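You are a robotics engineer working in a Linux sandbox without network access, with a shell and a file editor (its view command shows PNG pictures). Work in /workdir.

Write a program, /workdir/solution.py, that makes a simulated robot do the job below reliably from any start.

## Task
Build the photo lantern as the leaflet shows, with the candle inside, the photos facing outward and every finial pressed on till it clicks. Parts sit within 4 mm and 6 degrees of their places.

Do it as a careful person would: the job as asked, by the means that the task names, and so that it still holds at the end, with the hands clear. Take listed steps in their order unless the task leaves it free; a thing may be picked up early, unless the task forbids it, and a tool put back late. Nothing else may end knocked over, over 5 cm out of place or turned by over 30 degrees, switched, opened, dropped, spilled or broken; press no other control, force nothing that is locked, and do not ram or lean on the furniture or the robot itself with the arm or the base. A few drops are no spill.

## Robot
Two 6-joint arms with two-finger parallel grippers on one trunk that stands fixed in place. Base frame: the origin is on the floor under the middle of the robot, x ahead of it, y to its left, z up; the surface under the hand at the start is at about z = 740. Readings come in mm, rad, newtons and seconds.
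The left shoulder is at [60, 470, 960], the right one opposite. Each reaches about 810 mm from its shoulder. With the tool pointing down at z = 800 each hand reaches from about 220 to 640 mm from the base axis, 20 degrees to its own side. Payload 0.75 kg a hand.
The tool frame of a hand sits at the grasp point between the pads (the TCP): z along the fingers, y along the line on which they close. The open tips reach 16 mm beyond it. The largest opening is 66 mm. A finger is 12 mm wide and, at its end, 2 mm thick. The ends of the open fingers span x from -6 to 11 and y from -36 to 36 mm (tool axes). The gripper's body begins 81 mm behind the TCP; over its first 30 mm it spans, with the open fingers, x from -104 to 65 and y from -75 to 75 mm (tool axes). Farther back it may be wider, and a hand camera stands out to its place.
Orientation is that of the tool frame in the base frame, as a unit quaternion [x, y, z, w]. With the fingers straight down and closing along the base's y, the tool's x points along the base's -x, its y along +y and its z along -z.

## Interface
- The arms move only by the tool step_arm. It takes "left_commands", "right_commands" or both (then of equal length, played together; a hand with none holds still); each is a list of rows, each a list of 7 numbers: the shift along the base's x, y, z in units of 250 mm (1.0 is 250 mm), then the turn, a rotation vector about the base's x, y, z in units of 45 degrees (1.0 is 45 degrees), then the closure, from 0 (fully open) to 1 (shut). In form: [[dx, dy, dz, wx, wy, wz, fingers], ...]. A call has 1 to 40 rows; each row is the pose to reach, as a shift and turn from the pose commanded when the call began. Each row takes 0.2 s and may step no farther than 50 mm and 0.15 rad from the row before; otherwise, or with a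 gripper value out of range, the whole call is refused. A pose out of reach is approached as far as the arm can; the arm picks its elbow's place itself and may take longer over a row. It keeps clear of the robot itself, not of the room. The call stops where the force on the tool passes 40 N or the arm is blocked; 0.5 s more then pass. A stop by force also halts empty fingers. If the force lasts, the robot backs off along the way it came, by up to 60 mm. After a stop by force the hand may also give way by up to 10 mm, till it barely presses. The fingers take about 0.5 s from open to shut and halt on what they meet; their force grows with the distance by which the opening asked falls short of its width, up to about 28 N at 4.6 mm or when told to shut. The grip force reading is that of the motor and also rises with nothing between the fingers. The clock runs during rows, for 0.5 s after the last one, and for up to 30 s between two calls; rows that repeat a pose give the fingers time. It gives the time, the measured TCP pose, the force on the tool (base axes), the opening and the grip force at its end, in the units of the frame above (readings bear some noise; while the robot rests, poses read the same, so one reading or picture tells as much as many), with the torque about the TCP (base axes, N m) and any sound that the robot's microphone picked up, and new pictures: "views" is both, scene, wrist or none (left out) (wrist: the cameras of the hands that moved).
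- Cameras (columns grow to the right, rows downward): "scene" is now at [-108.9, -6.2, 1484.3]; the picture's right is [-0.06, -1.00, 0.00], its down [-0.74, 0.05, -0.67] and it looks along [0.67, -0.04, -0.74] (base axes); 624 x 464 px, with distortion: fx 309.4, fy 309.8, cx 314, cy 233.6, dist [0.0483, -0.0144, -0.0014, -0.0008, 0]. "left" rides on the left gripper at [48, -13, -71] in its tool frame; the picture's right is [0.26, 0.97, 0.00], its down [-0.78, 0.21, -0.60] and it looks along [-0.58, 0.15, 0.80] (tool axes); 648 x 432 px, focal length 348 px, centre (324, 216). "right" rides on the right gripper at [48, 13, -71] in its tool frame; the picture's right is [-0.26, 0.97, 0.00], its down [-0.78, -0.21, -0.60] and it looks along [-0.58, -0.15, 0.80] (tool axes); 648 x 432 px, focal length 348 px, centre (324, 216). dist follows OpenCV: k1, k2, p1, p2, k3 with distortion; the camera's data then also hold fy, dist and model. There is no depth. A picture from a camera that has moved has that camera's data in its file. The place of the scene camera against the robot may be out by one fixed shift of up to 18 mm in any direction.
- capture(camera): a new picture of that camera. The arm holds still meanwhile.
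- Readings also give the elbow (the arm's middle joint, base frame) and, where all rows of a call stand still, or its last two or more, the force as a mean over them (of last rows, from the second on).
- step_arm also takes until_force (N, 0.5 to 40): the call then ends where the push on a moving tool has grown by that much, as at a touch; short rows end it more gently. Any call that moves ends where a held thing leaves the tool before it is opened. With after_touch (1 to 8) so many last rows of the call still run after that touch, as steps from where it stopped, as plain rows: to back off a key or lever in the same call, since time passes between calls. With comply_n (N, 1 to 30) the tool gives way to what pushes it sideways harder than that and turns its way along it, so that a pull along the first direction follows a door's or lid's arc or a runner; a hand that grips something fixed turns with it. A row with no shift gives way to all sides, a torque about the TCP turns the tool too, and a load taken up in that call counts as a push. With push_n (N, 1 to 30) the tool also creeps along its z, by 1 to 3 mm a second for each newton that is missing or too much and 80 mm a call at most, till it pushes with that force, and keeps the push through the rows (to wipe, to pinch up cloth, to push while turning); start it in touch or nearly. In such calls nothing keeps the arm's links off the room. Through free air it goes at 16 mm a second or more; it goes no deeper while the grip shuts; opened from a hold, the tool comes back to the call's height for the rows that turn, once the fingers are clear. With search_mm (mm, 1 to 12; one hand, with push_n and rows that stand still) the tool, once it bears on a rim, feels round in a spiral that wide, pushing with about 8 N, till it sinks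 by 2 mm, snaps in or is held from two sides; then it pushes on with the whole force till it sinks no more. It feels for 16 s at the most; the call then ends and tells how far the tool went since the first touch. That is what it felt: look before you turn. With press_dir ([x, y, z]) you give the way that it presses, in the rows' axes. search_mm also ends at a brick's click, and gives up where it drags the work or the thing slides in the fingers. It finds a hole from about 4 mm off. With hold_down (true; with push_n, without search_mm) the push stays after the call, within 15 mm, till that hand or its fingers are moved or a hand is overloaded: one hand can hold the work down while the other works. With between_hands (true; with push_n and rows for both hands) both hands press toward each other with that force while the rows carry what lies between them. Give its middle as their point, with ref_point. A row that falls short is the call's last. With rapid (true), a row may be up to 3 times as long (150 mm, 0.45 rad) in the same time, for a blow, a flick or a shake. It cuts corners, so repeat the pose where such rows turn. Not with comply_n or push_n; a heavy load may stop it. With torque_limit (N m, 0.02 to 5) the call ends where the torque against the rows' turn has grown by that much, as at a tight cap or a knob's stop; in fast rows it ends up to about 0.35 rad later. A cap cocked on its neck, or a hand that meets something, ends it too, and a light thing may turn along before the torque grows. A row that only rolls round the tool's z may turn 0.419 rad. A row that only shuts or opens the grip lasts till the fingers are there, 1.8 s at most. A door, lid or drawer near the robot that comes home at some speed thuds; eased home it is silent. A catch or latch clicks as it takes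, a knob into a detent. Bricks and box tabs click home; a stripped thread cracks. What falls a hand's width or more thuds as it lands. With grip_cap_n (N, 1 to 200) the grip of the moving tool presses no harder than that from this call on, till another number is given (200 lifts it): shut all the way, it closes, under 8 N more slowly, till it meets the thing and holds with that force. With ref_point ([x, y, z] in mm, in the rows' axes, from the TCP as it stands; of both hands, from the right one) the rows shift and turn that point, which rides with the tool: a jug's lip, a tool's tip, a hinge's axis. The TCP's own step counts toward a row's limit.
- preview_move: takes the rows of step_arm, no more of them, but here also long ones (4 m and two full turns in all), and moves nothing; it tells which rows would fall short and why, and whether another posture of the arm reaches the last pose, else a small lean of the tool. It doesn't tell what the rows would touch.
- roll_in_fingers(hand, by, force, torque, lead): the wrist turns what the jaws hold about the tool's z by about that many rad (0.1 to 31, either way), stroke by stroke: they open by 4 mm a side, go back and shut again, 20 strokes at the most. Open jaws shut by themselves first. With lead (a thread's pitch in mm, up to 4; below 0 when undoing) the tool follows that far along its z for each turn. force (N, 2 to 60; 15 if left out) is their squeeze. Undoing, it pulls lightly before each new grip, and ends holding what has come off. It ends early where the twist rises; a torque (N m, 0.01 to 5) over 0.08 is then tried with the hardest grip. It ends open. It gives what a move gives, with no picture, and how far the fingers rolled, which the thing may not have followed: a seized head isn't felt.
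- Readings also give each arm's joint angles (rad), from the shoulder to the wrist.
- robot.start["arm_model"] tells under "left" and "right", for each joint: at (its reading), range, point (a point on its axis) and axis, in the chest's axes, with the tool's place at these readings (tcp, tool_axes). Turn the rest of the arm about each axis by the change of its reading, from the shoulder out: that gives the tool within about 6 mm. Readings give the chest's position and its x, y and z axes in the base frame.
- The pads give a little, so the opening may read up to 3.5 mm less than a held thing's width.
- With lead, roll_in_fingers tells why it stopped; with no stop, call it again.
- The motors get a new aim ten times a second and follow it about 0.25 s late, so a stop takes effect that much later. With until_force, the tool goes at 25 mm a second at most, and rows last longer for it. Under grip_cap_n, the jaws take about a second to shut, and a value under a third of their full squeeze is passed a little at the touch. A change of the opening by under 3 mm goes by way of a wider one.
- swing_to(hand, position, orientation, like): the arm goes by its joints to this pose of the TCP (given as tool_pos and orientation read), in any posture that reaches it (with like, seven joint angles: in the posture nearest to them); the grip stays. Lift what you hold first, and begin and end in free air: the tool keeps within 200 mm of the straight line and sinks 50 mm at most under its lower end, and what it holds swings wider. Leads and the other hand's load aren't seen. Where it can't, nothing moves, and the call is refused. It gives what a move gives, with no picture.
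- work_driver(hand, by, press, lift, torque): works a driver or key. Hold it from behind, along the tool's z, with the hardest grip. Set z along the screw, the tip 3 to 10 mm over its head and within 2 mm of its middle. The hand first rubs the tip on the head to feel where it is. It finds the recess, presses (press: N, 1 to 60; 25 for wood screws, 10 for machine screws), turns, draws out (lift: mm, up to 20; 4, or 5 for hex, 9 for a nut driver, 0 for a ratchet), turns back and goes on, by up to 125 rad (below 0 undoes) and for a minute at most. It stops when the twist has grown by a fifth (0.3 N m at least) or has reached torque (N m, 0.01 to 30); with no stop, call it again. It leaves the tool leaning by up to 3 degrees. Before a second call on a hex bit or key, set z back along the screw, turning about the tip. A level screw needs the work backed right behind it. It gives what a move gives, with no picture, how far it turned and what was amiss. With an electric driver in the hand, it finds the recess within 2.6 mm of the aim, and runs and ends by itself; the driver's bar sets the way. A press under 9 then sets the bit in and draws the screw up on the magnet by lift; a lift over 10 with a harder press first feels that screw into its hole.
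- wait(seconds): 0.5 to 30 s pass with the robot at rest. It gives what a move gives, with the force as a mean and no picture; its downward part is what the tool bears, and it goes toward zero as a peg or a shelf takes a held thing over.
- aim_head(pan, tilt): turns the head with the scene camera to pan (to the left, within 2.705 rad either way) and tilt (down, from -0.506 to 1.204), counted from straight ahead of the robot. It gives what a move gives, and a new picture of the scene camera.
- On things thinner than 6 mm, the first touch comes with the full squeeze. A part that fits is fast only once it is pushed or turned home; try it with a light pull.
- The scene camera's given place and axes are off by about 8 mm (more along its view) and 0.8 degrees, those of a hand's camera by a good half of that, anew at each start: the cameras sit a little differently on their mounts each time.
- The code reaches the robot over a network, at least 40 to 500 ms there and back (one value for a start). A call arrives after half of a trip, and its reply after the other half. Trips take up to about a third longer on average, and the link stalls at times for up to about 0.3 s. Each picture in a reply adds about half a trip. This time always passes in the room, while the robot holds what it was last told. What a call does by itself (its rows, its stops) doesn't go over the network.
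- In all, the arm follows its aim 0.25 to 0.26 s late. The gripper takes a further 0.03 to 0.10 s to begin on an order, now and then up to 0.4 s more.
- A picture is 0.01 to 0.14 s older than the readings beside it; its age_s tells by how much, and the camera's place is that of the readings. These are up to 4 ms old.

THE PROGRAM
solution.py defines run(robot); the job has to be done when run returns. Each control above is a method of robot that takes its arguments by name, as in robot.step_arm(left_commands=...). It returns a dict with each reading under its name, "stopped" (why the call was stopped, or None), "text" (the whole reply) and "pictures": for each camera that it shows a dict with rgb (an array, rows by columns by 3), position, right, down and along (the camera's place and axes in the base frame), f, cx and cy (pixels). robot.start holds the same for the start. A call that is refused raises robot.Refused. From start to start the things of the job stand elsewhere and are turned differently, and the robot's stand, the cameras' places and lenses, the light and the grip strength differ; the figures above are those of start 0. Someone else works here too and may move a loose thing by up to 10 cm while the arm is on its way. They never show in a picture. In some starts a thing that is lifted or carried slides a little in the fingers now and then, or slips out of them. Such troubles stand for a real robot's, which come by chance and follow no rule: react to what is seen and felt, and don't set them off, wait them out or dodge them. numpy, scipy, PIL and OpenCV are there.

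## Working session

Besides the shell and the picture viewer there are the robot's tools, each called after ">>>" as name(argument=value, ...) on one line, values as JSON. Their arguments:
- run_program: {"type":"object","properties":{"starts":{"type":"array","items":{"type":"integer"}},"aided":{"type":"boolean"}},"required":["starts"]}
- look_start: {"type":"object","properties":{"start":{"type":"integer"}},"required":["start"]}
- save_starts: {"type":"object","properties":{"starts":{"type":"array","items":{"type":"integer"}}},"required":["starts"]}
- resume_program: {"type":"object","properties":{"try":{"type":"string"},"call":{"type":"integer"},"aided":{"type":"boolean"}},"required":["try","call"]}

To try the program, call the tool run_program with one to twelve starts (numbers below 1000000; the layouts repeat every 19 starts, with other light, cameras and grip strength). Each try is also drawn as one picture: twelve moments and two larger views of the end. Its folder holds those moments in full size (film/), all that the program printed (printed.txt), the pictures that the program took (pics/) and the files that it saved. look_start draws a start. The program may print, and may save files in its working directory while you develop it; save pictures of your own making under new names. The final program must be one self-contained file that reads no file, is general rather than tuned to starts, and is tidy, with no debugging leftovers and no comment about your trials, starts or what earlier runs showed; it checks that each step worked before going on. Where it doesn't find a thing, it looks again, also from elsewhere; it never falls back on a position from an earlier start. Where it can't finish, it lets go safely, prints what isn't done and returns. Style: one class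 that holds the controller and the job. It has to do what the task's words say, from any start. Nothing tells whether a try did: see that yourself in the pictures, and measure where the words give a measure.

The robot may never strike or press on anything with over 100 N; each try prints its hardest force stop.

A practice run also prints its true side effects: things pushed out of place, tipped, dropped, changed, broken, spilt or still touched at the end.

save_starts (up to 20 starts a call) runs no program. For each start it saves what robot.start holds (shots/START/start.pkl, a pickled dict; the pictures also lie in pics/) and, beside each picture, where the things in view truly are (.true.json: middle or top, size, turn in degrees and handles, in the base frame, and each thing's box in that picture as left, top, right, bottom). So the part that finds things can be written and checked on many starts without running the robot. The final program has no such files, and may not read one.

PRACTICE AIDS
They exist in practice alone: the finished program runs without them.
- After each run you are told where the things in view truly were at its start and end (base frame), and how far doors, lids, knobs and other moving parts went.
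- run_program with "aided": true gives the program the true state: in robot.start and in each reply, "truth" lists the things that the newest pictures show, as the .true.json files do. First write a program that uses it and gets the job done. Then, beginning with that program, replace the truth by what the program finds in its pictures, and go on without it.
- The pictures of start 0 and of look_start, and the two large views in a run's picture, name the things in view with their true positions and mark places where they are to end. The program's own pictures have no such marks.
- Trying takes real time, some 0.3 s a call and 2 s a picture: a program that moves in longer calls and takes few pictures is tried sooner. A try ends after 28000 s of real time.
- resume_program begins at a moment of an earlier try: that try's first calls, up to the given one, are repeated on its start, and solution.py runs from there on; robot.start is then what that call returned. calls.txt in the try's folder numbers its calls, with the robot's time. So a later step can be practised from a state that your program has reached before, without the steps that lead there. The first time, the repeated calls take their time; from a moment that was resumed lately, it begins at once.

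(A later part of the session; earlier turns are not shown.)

>>> run_program(starts=[34,35,36,38,40,42,43,47,49,50,51,52], aided=true)

```text
start 34: the program ran to its end; ended at 2083 s after 939 calls; force stops 0; side effects: none; picture: runs/016_start34/film.png
truly, at the start (base frame, mm): lantern base middle [417.0, 92.0, 752.0], turned -173.0 degrees; lantern pillar middle [632.0, 476.0, 813.0], turned -112.0 degrees; lantern pillar middle [616.0, 435.0, 813.0], turned -112.0 degrees; lantern pillar middle [599.0, 394.0, 813.0], turned -112.0 degrees; lantern pillar middle [583.0, 353.0, 813.0], turned -112.0 degrees; lantern pillar middle [567.0, 312.0, 813.0], turned -112.0 degrees; lantern pillar middle [551.0, 271.0, 813.0], turned -112.0 degrees; battery candle middle [334.0, 252.0, 774.0], turned 54.0 degrees; lantern top middle [380.0, 414.0, 753.0], turned -82.0 degrees; blue photo slide middle [440.0, -247.0, 809.0], turned -87.0 degrees; orange photo slide middle [440.0, -157.0, 809.0], turned -87.0 degrees; green photo slide middle [520.0, -333.0, 809.0], turned -87.0 degrees; blue photo slide middle [515.0, -153.0, 809.0], turned -87.0 degrees; orange photo slide middle [445.0, -337.0, 809.0], turned -87.0 degrees; green photo slide middle [519.0, -243.0, 809.0], turned -87.0 degrees; gold finial middle [590.0, 45.0, 752.0], turned 99.0 degrees
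truly, at the end (base frame, mm): lantern base middle [364.0, 14.0, 752.0], turned -114.0 degrees; lantern pillar middle [282.0, 8.0, 812.0], turned -96.0 degrees; lantern pillar middle [318.0, 82.0, 812.0], turned -133.0 degrees; lantern pillar middle [328.0, -60.0, 812.0], turned -170.0 degrees; lantern top middle [364.0, 14.0, 877.0], turned -57.0 degrees; blue photo slide middle [304.0, -25.0, 826.0], turned -57.0 degrees; orange photo slide middle [360.0, 85.0, 826.0], turned -177.0 degrees; green photo slide middle [428.0, -18.0, 826.0], turned 63.0 degrees; blue photo slide middle [423.0, 53.0, 826.0], turned 123.0 degrees; orange photo slide middle [368.0, -58.0, 826.0], turned 3.0 degrees; green photo slide middle [300.0, 46.0, 827.0], turned -118.0 degrees; gold finial middle [447.0, 17.0, 885.0], turned 96.0 degrees; gold finial middle [325.0, -59.0, 885.0], turned 155.0 degrees; gold finial middle [408.0, -56.0, 885.0], turned -117.0 degrees; gold finial middle [403.0, 87.0, 885.0], turned 21.0 degrees; gold finial middle [319.0, 87.0, 884.0], turned 174.0 degrees
Trouble: the finial 6 is not where it was
Trouble: the top is not where it was
Trouble: the lantern is not where it was turned to
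Trouble: the top is not where it was
Trouble: the top is not where it was
Trouble: the top is not where it was
Trouble: the top is not where it was
Trouble: the top is not where it was
Not done: turning the lantern back
[939/174] end real 2075 s, clock 2082.5

start 35: the program ran to its end; ended at 662 s after 282 calls; force stops 0; side effects: none; picture: runs/016_start35/film.png
truly, at the start (base frame, mm): lantern base middle [425.0, 100.0, 752.0], turned -91.0 degrees; lantern pillar middle [594.0, 443.0, 813.0], turned -96.0 degrees; lantern pillar middle [589.0, 399.0, 813.0], turned -96.0 degrees; lantern pillar middle [585.0, 356.0, 813.0], turned -96.0 degrees; lantern pillar middle [580.0, 312.0, 813.0], turned -96.0 degrees; lantern pillar middle [576.0, 268.0, 813.0], turned -96.0 degrees; lantern pillar middle [571.0, 224.0, 813.0], turned -96.0 degrees; battery candle middle [624.0, 79.0, 774.0], turned -88.0 degrees; lantern top middle [394.0, 430.0, 753.0], turned 158.0 degrees; blue photo slide middle [360.0, -198.0, 809.0], turned -89.0 degrees; orange photo slide middle [362.0, -108.0, 809.0], turned -89.0 degrees; green photo slide middle [436.0, -286.0, 809.0], turned -89.0 degrees; blue photo slide middle [437.0, -106.0, 809.0], turned -89.0 degrees; orange photo slide middle [361.0, -288.0, 809.0], turned -89.0 degrees; green photo slide middle [439.0, -196.0, 809.0], turned -89.0 degrees; gold finial middle [636.0, -93.0, 752.0], turned -103.0 degrees
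truly, at the end (base frame, mm): lantern base middle [360.0, 62.0, 752.0], turned -92.0 degrees; lantern pillar middle [357.0, -20.0, 812.0], turned -150.0 degrees; lantern pillar middle [430.0, 19.0, 812.0], turned -57.0 degrees; lantern pillar middle [432.0, 101.0, 812.0], turned -79.0 degrees; lantern pillar middle [288.0, 23.0, 812.0], turned -92.0 degrees; lantern pillar middle [363.0, 144.0, 812.0], turned -74.0 degrees; lantern pillar middle [296.0, 93.0, 769.0], turned -148.0 degrees; battery candle middle [624.0, 79.0, 774.0], turned -88.0 degrees; lantern top middle [394.0, 430.0, 753.0], turned 158.0 degrees; blue photo slide middle [360.0, -198.0, 809.0], turned -89.0 degrees; orange photo slide middle [362.0, -108.0, 809.0], turned -89.0 degrees; green photo slide middle [436.0, -286.0, 809.0], turned -89.0 degrees; blue photo slide middle [437.0, -106.0, 809.0], turned -89.0 degrees; orange photo slide middle [361.0, -288.0, 809.0], turned -89.0 degrees; green photo slide middle [439.0, -196.0, 809.0], turned -89.0 degrees; gold finial middle [636.0, -93.0, 752.0], turned -103.0 degrees
Trouble: the pillar 6 is not seen in its place
Trouble: the next part can't be brought to its place
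Trouble: the next part can't be brought to its place
Trouble: the next part can't be brought to its place
Trouble: the next part can't be brought to its place
Trouble: the next part can't be brought to its place
Not done: 1 of the pillars, the candle, the top, 6 of the slides, 6 of the finials
[282/63] end real 462 s, clock 651.4

start 36: the program ran to its end; ended at 795 s after 319 calls; force stops 0; side effects: none; picture: runs/016_start36/film.png
truly, at the start (base frame, mm): lantern base middle [469.0, 68.0, 752.0], turned 175.0 degrees; lantern pillar middle [514.0, 526.0, 813.0], turned -92.0 degrees; lantern pillar middle [512.0, 482.0, 813.0], turned -92.0 degrees; lantern pillar middle [511.0, 438.0, 813.0], turned -92.0 degrees; lantern pillar middle [510.0, 394.0, 813.0], turned -92.0 degrees; lantern pillar middle [509.0, 350.0, 813.0], turned -92.0 degrees; lantern pillar middle [507.0, 306.0, 813.0], turned -92.0 degrees; battery candle middle [315.0, 49.0, 774.0], turned 158.0 degrees; lantern top middle [348.0, 346.0, 753.0], turned 76.0 degrees; blue photo slide middle [376.0, -236.0, 809.0], turned -85.0 degrees; orange photo slide middle [373.0, -146.0, 809.0], turned -85.0 degrees; green photo slide middle [459.0, -319.0, 809.0], turned -85.0 degrees; blue photo slide middle [448.0, -139.0, 809.0], turned -85.0 degrees; orange photo slide middle [384.0, -325.0, 809.0], turned -85.0 degrees; green photo slide middle [455.0, -229.0, 809.0], turned -85.0 degrees; gold finial middle [311.0, -219.0, 752.0], turned 135.0 degrees
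truly, at the end (base frame, mm): lantern base middle [343.0, 20.0, 752.0], turned -175.0 degrees; lantern pillar middle [425.0, 27.0, 812.0], turned -160.0 degrees; lantern pillar middle [275.0, -116.0, 746.0], turned -161.0 degrees; lantern pillar middle [390.0, -47.0, 812.0], turned -68.0 degrees; lantern pillar middle [309.0, -54.0, 812.0], turned -115.0 degrees; lantern pillar middle [262.0, 13.0, 812.0], turned -115.0 degrees; lantern pillar middle [378.0, 94.0, 812.0], turned -130.0 degrees; battery candle middle [439.0, 613.0, 774.0], turned -131.0 degrees; lantern top middle [348.0, 346.0, 753.0], turned 76.0 degrees; blue photo slide middle [376.0, -236.0, 809.0], turned -85.0 degrees; orange photo slide middle [373.0, -146.0, 809.0], turned -85.0 degrees; green photo slide middle [459.0, -319.0, 809.0], turned -85.0 degrees; blue photo slide middle [448.0, -139.0, 809.0], turned -85.0 degrees; orange photo slide middle [384.0, -325.0, 809.0], turned -85.0 degrees; green photo slide middle [455.0, -229.0, 809.0], turned -85.0 degrees; gold finial middle [311.0, -219.0, 752.0], turned 135.0 degrees
Trouble: the pillar 2 is not seen in its place
Trouble: the next part can't be brought to its place
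Trouble: the next part can't be brought to its place
Trouble: the next part can't be brought to its place
Trouble: the next part can't be brought to its place
Trouble: the next part can't be brought to its place
Trouble: the next part can't be brought to its place
Not done: 1 of the pillars, the candle, the top, 6 of the slides, 6 of the finials
[319/67] end real 563 s, clock 784.1

start 38: the program ran to its end; ended at 1954 s after 956 calls; force stops 0; side effects: none; picture: runs/016_start38/film.png
truly, at the start (base frame, mm): lantern base middle [532.0, -58.0, 752.0], turned 34.0 degrees; lantern pillar middle [536.0, 367.0, 813.0], turned -91.0 degrees; lantern pillar middle [535.0, 323.0, 813.0], turned -91.0 degrees; lantern pillar middle [534.0, 279.0, 813.0], turned -91.0 degrees; lantern pillar middle [534.0, 235.0, 813.0], turned -91.0 degrees; lantern pillar middle [533.0, 191.0, 813.0], turned -91.0 degrees; lantern pillar middle [532.0, 147.0, 813.0], turned -91.0 degrees; battery candle middle [322.0, -192.0, 774.0], turned 43.0 degrees; lantern top middle [376.0, 290.0, 753.0], turned -101.0 degrees; blue photo slide middle [502.0, -345.0, 809.0], turned -99.0 degrees; orange photo slide middle [520.0, -257.0, 809.0], turned -99.0 degrees; green photo slide middle [563.0, -446.0, 809.0], turned -99.0 degrees; blue photo slide middle [594.0, -268.0, 809.0], turned -99.0 degrees; orange photo slide middle [488.0, -434.0, 809.0], turned -99.0 degrees; green photo slide middle [580.0, -357.0, 809.0], turned -99.0 degrees; gold finial middle [312.0, -327.0, 752.0], turned -51.0 degrees
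truly, at the end (base frame, mm): lantern base middle [359.0, 6.0, 752.0], turned 39.0 degrees; lantern pillar middle [296.0, -46.0, 812.0], turned -83.0 degrees; lantern pillar middle [282.0, 35.0, 812.0], turned -99.0 degrees; lantern pillar middle [346.0, 87.0, 812.0], turned -114.0 degrees; lantern top middle [359.0, 6.0, 877.0], turned -141.0 degrees; blue photo slide middle [289.0, -5.0, 821.0], turned -80.0 degrees; orange photo slide middle [384.0, 73.0, 821.0], turned 159.0 degrees; green photo slide middle [404.0, -49.0, 821.0], turned 39.0 degrees; blue photo slide middle [430.0, 18.0, 821.0], turned 99.0 degrees; orange photo slide middle [335.0, -61.0, 821.0], turned -21.0 degrees; green photo slide middle [314.0, 62.0, 821.0], turned -141.0 degrees; gold finial middle [346.0, 87.0, 883.0], turned 147.0 degrees; gold finial middle [422.0, 59.0, 883.0], turned -148.0 degrees; gold finial middle [282.0, 34.0, 883.0], turned 143.0 degrees; gold finial middle [296.0, -46.0, 883.0], turned 130.0 degrees; gold finial middle [436.0, -22.0, 883.0], turned 110.0 degrees
Trouble: the slide 6 did not go into the base's slot
Trouble: the top is not where it was
Trouble: the lantern is not where it was turned to
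The lantern is built.
[956/169] end real 2082 s, clock 1953.9

start 40: the program ran to its end; ended at 2124 s after 939 calls; force stops 0; side effects: none; picture: runs/016_start40/film.png
truly, at the start (base frame, mm): lantern base middle [518.0, 11.0, 752.0], turned 0.0 degrees; lantern pillar middle [515.0, 426.0, 813.0], turned -97.0 degrees; lantern pillar middle [509.0, 382.0, 813.0], turned -97.0 degrees; lantern pillar middle [503.0, 339.0, 813.0], turned -97.0 degrees; lantern pillar middle [497.0, 295.0, 813.0], turned -97.0 degrees; lantern pillar middle [492.0, 251.0, 813.0], turned -97.0 degrees; lantern pillar middle [486.0, 208.0, 813.0], turned -97.0 degrees; battery candle middle [592.0, 309.0, 774.0], turned -75.0 degrees; lantern top middle [329.0, 273.0, 753.0], turned 0.0 degrees; blue photo slide middle [391.0, -237.0, 809.0], turned -88.0 degrees; orange photo slide middle [391.0, -147.0, 809.0], turned -88.0 degrees; green photo slide middle [469.0, -324.0, 809.0], turned -88.0 degrees; blue photo slide middle [466.0, -144.0, 809.0], turned -88.0 degrees; orange photo slide middle [394.0, -327.0, 809.0], turned -88.0 degrees; green photo slide middle [470.0, -234.0, 809.0], turned -88.0 degrees; gold finial middle [355.0, -68.0, 752.0], turned 177.0 degrees
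truly, at the end (base frame, mm): lantern base middle [348.0, 30.0, 752.0], turned 5.0 degrees; lantern pillar middle [313.0, -45.0, 812.0], turned -126.0 degrees; lantern pillar middle [266.0, 23.0, 812.0], turned -92.0 degrees; lantern pillar middle [301.0, 97.0, 812.0], turned -111.0 degrees; lantern top middle [348.0, 30.0, 877.0], turned 5.0 degrees; blue photo slide middle [283.0, 60.0, 821.0], turned -115.0 degrees; orange photo slide middle [406.0, 71.0, 821.0], turned 125.0 degrees; green photo slide middle [354.0, -42.0, 821.0], turned 5.0 degrees; blue photo slide middle [413.0, 0.0, 821.0], turned 65.0 degrees; orange photo slide middle [290.0, -12.0, 821.0], turned -55.0 degrees; green photo slide middle [342.0, 100.0, 821.0], turned -175.0 degrees; gold finial middle [430.0, 37.0, 883.0], turned 139.0 degrees; gold finial middle [313.0, -45.0, 883.0], turned 102.0 degrees; gold finial middle [300.0, 96.0, 883.0], turned 106.0 degrees; gold finial middle [266.0, 23.0, 882.0], turned -40.0 degrees; gold finial middle [383.0, 105.0, 883.0], turned -16.0 degrees
The lantern is built.
[939/159] end real 2138 s, clock 2123.4

start 42: the program ran to its end; ended at 1502 s after 558 calls; force stops 0; side effects: none; picture: runs/016_start42/film.png
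truly, at the start (base frame, mm): lantern base middle [435.0, 55.0, 752.0], turned 12.0 degrees; lantern pillar middle [515.0, 421.0, 813.0], turned -93.0 degrees; lantern pillar middle [513.0, 377.0, 813.0], turned -93.0 degrees; lantern pillar middle [510.0, 334.0, 813.0], turned -93.0 degrees; lantern pillar middle [508.0, 290.0, 813.0], turned -93.0 degrees; lantern pillar middle [505.0, 246.0, 813.0], turned -93.0 degrees; lantern pillar middle [503.0, 202.0, 813.0], turned -93.0 degrees; battery candle middle [592.0, 211.0, 774.0], turned 69.0 degrees; lantern top middle [325.0, 428.0, 753.0], turned -115.0 degrees; blue photo slide middle [384.0, -285.0, 809.0], turned -87.0 degrees; orange photo slide middle [383.0, -195.0, 809.0], turned -87.0 degrees; green photo slide middle [464.0, -371.0, 809.0], turned -87.0 degrees; blue photo slide middle [458.0, -191.0, 809.0], turned -87.0 degrees; orange photo slide middle [389.0, -375.0, 809.0], turned -87.0 degrees; green photo slide middle [463.0, -281.0, 809.0], turned -87.0 degrees; gold finial middle [593.0, -163.0, 752.0], turned 80.0 degrees
truly, at the end (base frame, mm): lantern base middle [351.0, 25.0, 752.0], turned 70.0 degrees; lantern pillar middle [431.0, 39.0, 812.0], turned -45.0 degrees; lantern pillar middle [403.0, -38.0, 812.0], turned -61.0 degrees; lantern pillar middle [379.0, 102.0, 812.0], turned -31.0 degrees; lantern pillar middle [323.0, -52.0, 812.0], turned -31.0 degrees; lantern pillar middle [298.0, 88.0, 812.0], turned -16.0 degrees; lantern pillar middle [270.0, 11.0, 812.0], turned -68.0 degrees; battery candle middle [350.0, 24.0, 792.0], turned 132.0 degrees; lantern top middle [350.0, 25.0, 877.0], turned -110.0 degrees; blue photo slide middle [296.0, -21.0, 821.0], turned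 -50.0 degrees; orange photo slide middle [338.0, 96.0, 821.0], turned -170.0 degrees; green photo slide middle [418.0, 0.0, 821.0], turned 69.0 degrees; blue photo slide middle [405.0, 71.0, 821.0], turned 130.0 degrees; orange photo slide middle [363.0, -46.0, 821.0], turned 10.0 degrees; green photo slide middle [284.0, 49.0, 821.0], turned -110.0 degrees; gold finial middle [593.0, -163.0, 752.0], turned 80.0 degrees
Trouble: the slide 2 is not where it was
Trouble: the slide 5 slipped out of the fingers
Trouble: the next part can't be brought to its place
Trouble: the next part can't be brought to its place
Trouble: the next part can't be brought to its place
Trouble: the next part can't be brought to its place
Trouble: the next part can't be brought to its place
Not done: 1 of the slides, 6 of the finials, turning the lantern back
[558/115] end real 1235 s, clock 1494.2

start 43: the program ran to its end; ended at 632 s after 259 calls; force stops 0; side effects: lantern pillar on the floor; picture: runs/016_start43/film.png
truly, at the start (base frame, mm): lantern base middle [513.0, 171.0, 752.0], turned 177.0 degrees; lantern pillar middle [590.0, 537.0, 813.0], turned -89.0 degrees; lantern pillar middle [590.0, 493.0, 813.0], turned -89.0 degrees; lantern pillar middle [591.0, 449.0, 813.0], turned -89.0 degrees; lantern pillar middle [592.0, 405.0, 813.0], turned -89.0 degrees; lantern pillar middle [592.0, 361.0, 813.0], turned -89.0 degrees; lantern pillar middle [593.0, 317.0, 813.0], turned -89.0 degrees; battery candle middle [685.0, 292.0, 774.0], turned -97.0 degrees; lantern top middle [442.0, 546.0, 753.0], turned 100.0 degrees; blue photo slide middle [506.0, -137.0, 809.0], turned -97.0 degrees; orange photo slide middle [522.0, -48.0, 809.0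], turned -97.0 degrees; green photo slide middle [569.0, -236.0, 809.0], turned -97.0 degrees; blue photo slide middle [596.0, -58.0, 809.0], turned -97.0 degrees; orange photo slide middle [495.0, -226.0, 809.0], turned -97.0 degrees; green photo slide middle [585.0, -147.0, 809.0], turned -97.0 degrees; gold finial middle [654.0, -218.0, 752.0], turned 29.0 degrees
truly, at the end (base frame, mm): lantern base middle [397.0, 77.0, 752.0], turned 175.0 degrees; lantern pillar middle [350.0, 10.0, 812.0], turned -154.0 degrees; lantern pillar middle [431.0, 2.0, 812.0], turned 144.0 degrees; lantern pillar middle [478.0, 69.0, 812.0], turned -83.0 degrees; lantern pillar middle [444.0, 144.0, 812.0], turned -66.0 degrees; lantern pillar middle [315.0, 84.0, 812.0], turned -172.0 degrees; battery candle middle [685.0, 292.0, 774.0], turned -97.0 degrees; lantern top middle [442.0, 546.0, 753.0], turned 100.0 degrees; blue photo slide middle [506.0, -137.0, 809.0], turned -97.0 degrees; orange photo slide middle [522.0, -48.0, 809.0], turned -97.0 degrees; green photo slide middle [569.0, -236.0, 809.0], turned -97.0 degrees; blue photo slide middle [596.0, -58.0, 809.0], turned -97.0 degrees; orange photo slide middle [495.0, -226.0, 809.0], turned -97.0 degrees; green photo slide middle [585.0, -147.0, 809.0], turned -97.0 degrees; gold finial middle [654.0, -218.0, 752.0], turned 29.0 degrees; gold finial middle [567.0, -315.0, 752.0], turned -99.0 degrees
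Trouble: the pillar 5 is not seen in its place
Trouble: the next part can't be brought to its place
Trouble: the next part can't be brought to its place
Trouble: the next part can't be brought to its place
Trouble: the next part can't be brought to its place
Trouble: the next part can't be brought to its place
Trouble: the next part can't be brought to its place
Not done: 1 of the pillars, the candle, the top, 6 of the slides, 6 of the finials
[259/60] end real 435 s, clock 625.6

start 47: the program ran to its end; ended at 1515 s after 663 calls; force stops 0; side effects: none; picture: runs/016_start47/film.png
truly, at the start (base frame, mm): lantern base middle [548.0, -6.0, 752.0], turned -28.0 degrees; lantern pillar middle [590.0, 378.0, 813.0], turned -83.0 degrees; lantern pillar middle [595.0, 335.0, 813.0], turned -83.0 degrees; lantern pillar middle [601.0, 291.0, 813.0], turned -83.0 degrees; lantern pillar middle [606.0, 247.0, 813.0], turned -83.0 degrees; lantern pillar middle [612.0, 204.0, 813.0], turned -83.0 degrees; lantern pillar middle [618.0, 160.0, 813.0], turned -83.0 degrees; battery candle middle [331.0, -42.0, 774.0], turned -155.0 degrees; lantern top middle [400.0, 401.0, 753.0], turned -170.0 degrees; blue photo slide middle [437.0, -295.0, 809.0], turned -90.0 degrees; orange photo slide middle [442.0, -205.0, 809.0], turned -90.0 degrees; green photo slide middle [512.0, -385.0, 809.0], turned -90.0 degrees; blue photo slide middle [517.0, -205.0, 809.0], turned -90.0 degrees; orange photo slide middle [437.0, -385.0, 809.0], turned -90.0 degrees; green photo slide middle [517.0, -295.0, 809.0], turned -90.0 degrees; gold finial middle [373.0, 88.0, 752.0], turned 145.0 degrees
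truly, at the end (base frame, mm): lantern base middle [374.0, 9.0, 752.0], turned -113.0 degrees; lantern pillar middle [293.0, -1.0, 812.0], turned 176.0 degrees; lantern pillar middle [342.0, -67.0, 812.0], turned 169.0 degrees; lantern pillar middle [325.0, 75.0, 812.0], turned 160.0 degrees; lantern pillar middle [423.0, -57.0, 812.0], turned 180.0 degrees; lantern pillar middle [407.0, 84.0, 812.0], turned -147.0 degrees; lantern pillar middle [456.0, 19.0, 812.0], turned 153.0 degrees; battery candle middle [373.0, 9.0, 792.0], turned 129.0 degrees; lantern top middle [375.0, 9.0, 877.0], turned 7.0 degrees; blue photo slide middle [366.0, 80.0, 821.0], turned -174.0 degrees; orange photo slide middle [485.0, -202.0, 821.0], turned -91.0 degrees; green photo slide middle [512.0, -385.0, 809.0], turned -90.0 degrees; blue photo slide middle [518.0, -205.0, 809.0], turned -90.0 degrees; orange photo slide middle [380.0, 4.0, 891.0], turned -115.0 degrees; green photo slide middle [517.0, -295.0, 809.0], turned -90.0 degrees; gold finial middle [335.0, -339.0, 752.0], turned -6.0 degrees
Trouble: the top slipped out of the fingers
Trouble: the slide 3 slipped out of the fingers
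Trouble: the slide 1 did not go into the top's slot
Trouble: the top is not where it was
Trouble: the top is not where it was
Trouble: the top is not where it was
Trouble: the top is not where it was
Not done: 5 of the slides, 6 of the finials, turning the lantern back
[663/126] end real 1272 s, clock 1515.3

start 49: the program ran to its end; ended at 1978 s after 951 calls; force stops 0; side effects: none; picture: runs/016_start49/film.png
truly, at the start (base frame, mm): lantern base middle [433.0, -59.0, 752.0], turned -95.0 degrees; lantern pillar middle [582.0, 355.0, 813.0], turned -88.0 degrees; lantern pillar middle [583.0, 311.0, 813.0], turned -88.0 degrees; lantern pillar middle [585.0, 267.0, 813.0], turned -88.0 degrees; lantern pillar middle [587.0, 223.0, 813.0], turned -88.0 degrees; lantern pillar middle [588.0, 179.0, 813.0], turned -88.0 degrees; lantern pillar middle [590.0, 135.0, 813.0], turned -88.0 degrees; battery candle middle [295.0, -107.0, 774.0], turned -77.0 degrees; lantern top middle [413.0, 342.0, 753.0], turned -88.0 degrees; blue photo slide middle [436.0, -356.0, 809.0], turned -87.0 degrees; orange photo slide middle [435.0, -266.0, 809.0], turned -87.0 degrees; green photo slide middle [516.0, -442.0, 809.0], turned -87.0 degrees; blue photo slide middle [510.0, -262.0, 809.0], turned -87.0 degrees; orange photo slide middle [441.0, -446.0, 809.0], turned -87.0 degrees; green photo slide middle [515.0, -352.0, 809.0], turned -87.0 degrees; gold finial middle [321.0, -524.0, 752.0], turned -29.0 degrees
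truly, at the end (base frame, mm): lantern base middle [368.0, 12.0, 752.0], turned -92.0 degrees; lantern pillar middle [365.0, -71.0, 812.0], turned -105.0 degrees; lantern pillar middle [296.0, -27.0, 812.0], turned -95.0 degrees; lantern pillar middle [371.0, 93.0, 812.0], turned -81.0 degrees; lantern pillar middle [299.0, 55.0, 812.0], turned -111.0 degrees; lantern top middle [368.0, 12.0, 877.0], turned -92.0 degrees; blue photo slide middle [297.0, 14.0, 821.0], turned -92.0 degrees; orange photo slide middle [406.0, 72.0, 821.0], turned 148.0 degrees; green photo slide middle [402.0, -51.0, 821.0], turned 28.0 degrees; blue photo slide middle [440.0, 8.0, 821.0], turned 88.0 degrees; orange photo slide middle [330.0, -49.0, 821.0], turned -32.0 degrees; green photo slide middle [335.0, 74.0, 821.0], turned -153.0 degrees; gold finial middle [371.0, 94.0, 883.0], turned 166.0 degrees; gold finial middle [438.0, -32.0, 883.0], turned 57.0 degrees; gold finial middle [365.0, -71.0, 883.0], turned -35.0 degrees; gold finial middle [298.0, 55.0, 883.0], turned 47.0 degrees
Trouble: the lantern is not where it was turned to
The lantern is built.
[951/165] end real 1869 s, clock 1977.6

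start 50: the program ran to its end; ended at 742 s after 318 calls; force stops 0; side effects: none; picture: runs/016_start50/film.png
truly, at the start (base frame, mm): lantern base middle [482.0, 14.0, 752.0], turned -90.0 degrees; lantern pillar middle [585.0, 372.0, 813.0], turned -84.0 degrees; lantern pillar middle [590.0, 328.0, 813.0], turned -84.0 degrees; lantern pillar middle [595.0, 284.0, 813.0], turned -84.0 degrees; lantern pillar middle [600.0, 240.0, 813.0], turned -84.0 degrees; lantern pillar middle [605.0, 197.0, 813.0], turned -84.0 degrees; lantern pillar middle [610.0, 153.0, 813.0], turned -84.0 degrees; battery candle middle [641.0, -30.0, 774.0], turned -25.0 degrees; lantern top middle [368.0, 397.0, 753.0], turned -145.0 degrees; blue photo slide middle [400.0, -279.0, 809.0], turned -92.0 degrees; orange photo slide middle [407.0, -189.0, 809.0], turned -92.0 degrees; green photo slide middle [472.0, -371.0, 809.0], turned -92.0 degrees; blue photo slide middle [482.0, -191.0, 809.0], turned -92.0 degrees; orange photo slide middle [397.0, -369.0, 809.0], turned -92.0 degrees; green photo slide middle [479.0, -281.0, 809.0], turned -92.0 degrees; gold finial middle [432.0, 152.0, 752.0], turned 159.0 degrees
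truly, at the end (base frame, mm): lantern base middle [364.0, 5.0, 752.0], turned -91.0 degrees; lantern pillar middle [434.0, -37.0, 812.0], turned -105.0 degrees; lantern pillar middle [363.0, -77.0, 812.0], turned -105.0 degrees; lantern pillar middle [436.0, 45.0, 812.0], turned -76.0 degrees; lantern pillar middle [292.0, -35.0, 812.0], turned -94.0 degrees; lantern pillar middle [388.0, 88.0, 769.0], turned -147.0 degrees; lantern pillar middle [310.0, 43.0, 769.0], turned -147.0 degrees; battery candle middle [641.0, -30.0, 774.0], turned -25.0 degrees; lantern top middle [368.0, 397.0, 753.0], turned -145.0 degrees; blue photo slide middle [400.0, -279.0, 809.0], turned -92.0 degrees; orange photo slide middle [407.0, -189.0, 809.0], turned -92.0 degrees; green photo slide middle [472.0, -371.0, 809.0], turned -92.0 degrees; blue photo slide middle [482.0, -191.0, 809.0], turned -92.0 degrees; orange photo slide middle [397.0, -369.0, 809.0], turned -92.0 degrees; green photo slide middle [479.0, -281.0, 809.0], turned -92.0 degrees; gold finial middle [432.0, 152.0, 752.0], turned 159.0 degrees
Trouble: the pillar 5 is not seen in its place
Trouble: the pillar 6 is not seen in its place
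Trouble: the next part can't be brought to its place
Trouble: the next part can't be brought to its place
Trouble: the next part can't be brought to its place
Trouble: the next part can't be brought to its place
Not done: 2 of the pillars, the candle, the top, 6 of the slides, 6 of the finials
[318/68] end real 542 s, clock 734.9

start 51: the program ran to its end; ended at 599 s after 243 calls; force stops 0; side effects: none; picture: runs/016_start51/film.png
truly, at the start (base frame, mm): lantern base middle [446.0, 71.0, 752.0], turned -2.0 degrees; lantern pillar middle [643.0, 397.0, 813.0], turned -98.0 degrees; lantern pillar middle [637.0, 353.0, 813.0], turned -98.0 degrees; lantern pillar middle [631.0, 310.0, 813.0], turned -98.0 degrees; lantern pillar middle [625.0, 266.0, 813.0], turned -98.0 degrees; lantern pillar middle [619.0, 223.0, 813.0], turned -98.0 degrees; lantern pillar middle [613.0, 179.0, 813.0], turned -98.0 degrees; battery candle middle [615.0, -1.0, 774.0], turned 54.0 degrees; lantern top middle [366.0, 470.0, 753.0], turned -19.0 degrees; blue photo slide middle [437.0, -195.0, 809.0], turned -90.0 degrees; orange photo slide middle [442.0, -105.0, 809.0], turned -90.0 degrees; green photo slide middle [512.0, -285.0, 809.0], turned -90.0 degrees; blue photo slide middle [517.0, -105.0, 809.0], turned -90.0 degrees; orange photo slide middle [437.0, -285.0, 809.0], turned -90.0 degrees; green photo slide middle [517.0, -195.0, 809.0], turned -90.0 degrees; gold finial middle [403.0, -396.0, 752.0], turned 1.0 degrees
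truly, at the end (base frame, mm): lantern base middle [362.0, 45.0, 752.0], turned 5.0 degrees; lantern pillar middle [409.0, -21.0, 812.0], turned -100.0 degrees; lantern pillar middle [443.0, 53.0, 812.0], turned -99.0 degrees; lantern pillar middle [328.0, -29.0, 812.0], turned -114.0 degrees; lantern pillar middle [396.0, 120.0, 812.0], turned -74.0 degrees; lantern pillar middle [280.0, 38.0, 812.0], turned -115.0 degrees; battery candle middle [615.0, -1.0, 774.0], turned 54.0 degrees; lantern top middle [366.0, 470.0, 753.0], turned -19.0 degrees; blue photo slide middle [437.0, -195.0, 809.0], turned -90.0 degrees; orange photo slide middle [442.0, -105.0, 809.0], turned -90.0 degrees; green photo slide middle [512.0, -285.0, 809.0], turned -90.0 degrees; blue photo slide middle [517.0, -105.0, 809.0], turned -90.0 degrees; orange photo slide middle [437.0, -285.0, 809.0], turned -90.0 degrees; green photo slide middle [517.0, -195.0, 809.0], turned -90.0 degrees; gold finial middle [403.0, -396.0, 752.0], turned 1.0 degrees; gold finial middle [383.0, 208.0, 752.0], turned -32.0 degrees
Trouble: the pillar 6 is not seen in its place
Trouble: the next part can't be brought to its place
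Trouble: the next part can't be brought to its place
Trouble: the next part can't be brought to its place
Trouble: the next part can't be brought to its place
Trouble: the next part can't be brought to its place
Not done: 1 of the pillars, the candle, the top, 6 of the slides, 6 of the finials
[243/59] end real 432 s, clock 588.1

start 52: the program ran to its end; ended at 2188 s after 1006 calls; force stops 0; side effects: none; picture: runs/016_start52/film.png
truly, at the start (base frame, mm): lantern base middle [497.0, 148.0, 752.0], turned 153.0 degrees; lantern pillar middle [589.0, 527.0, 813.0], turned -92.0 degrees; lantern pillar middle [588.0, 483.0, 813.0], turned -92.0 degrees; lantern pillar middle [586.0, 439.0, 813.0], turned -92.0 degrees; lantern pillar middle [585.0, 395.0, 813.0], turned -92.0 degrees; lantern pillar middle [583.0, 351.0, 813.0], turned -92.0 degrees; lantern pillar middle [582.0, 307.0, 813.0], turned -92.0 degrees; battery candle middle [299.0, 100.0, 774.0], turned 150.0 degrees; lantern top middle [360.0, 431.0, 753.0], turned -14.0 degrees; blue photo slide middle [387.0, -145.0, 809.0], turned -90.0 degrees; orange photo slide middle [392.0, -55.0, 809.0], turned -90.0 degrees; green photo slide middle [462.0, -235.0, 809.0], turned -90.0 degrees; blue photo slide middle [467.0, -55.0, 809.0], turned -90.0 degrees; orange photo slide middle [387.0, -235.0, 809.0], turned -90.0 degrees; green photo slide middle [467.0, -145.0, 809.0], turned -90.0 degrees; gold finial middle [504.0, -308.0, 752.0], turned -9.0 degrees
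truly, at the end (base frame, mm): lantern base middle [348.0, 122.0, 752.0], turned 153.0 degrees; lantern pillar middle [280.0, 77.0, 812.0], turned -158.0 degrees; lantern pillar middle [353.0, 40.0, 812.0], turned 173.0 degrees; lantern pillar middle [275.0, 159.0, 812.0], turned -127.0 degrees; lantern top middle [348.0, 122.0, 877.0], turned -27.0 degrees; blue photo slide middle [277.0, 117.0, 821.0], turned -87.0 degrees; orange photo slide middle [380.0, 186.0, 821.0], turned 153.0 degrees; green photo slide middle [388.0, 62.0, 821.0], turned 33.0 degrees; blue photo slide middle [419.0, 127.0, 821.0], turned 93.0 degrees; orange photo slide middle [316.0, 58.0, 821.0], turned -27.0 degrees; green photo slide middle [309.0, 181.0, 821.0], turned -147.0 degrees; gold finial middle [343.0, 204.0, 883.0], turned -116.0 degrees; gold finial middle [275.0, 158.0, 883.0], turned 152.0 degrees; gold finial middle [354.0, 41.0, 883.0], turned -43.0 degrees; gold finial middle [417.0, 167.0, 883.0], turned -52.0 degrees; gold finial middle [422.0, 86.0, 883.0], turned 100.0 degrees
Trouble: not found: slide rack, slide 1, slide 2, slide 3, slide 4, slide 5, slide 6
Trouble: the finial 3 is not where it was
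Trouble: the finial 4 is not where it was
Trouble: the lantern is not where it was turned to
Trouble: the lantern is not where it was turned to
The lantern is built.
[1006/178] end real 2271 s, clock 2187.5
```

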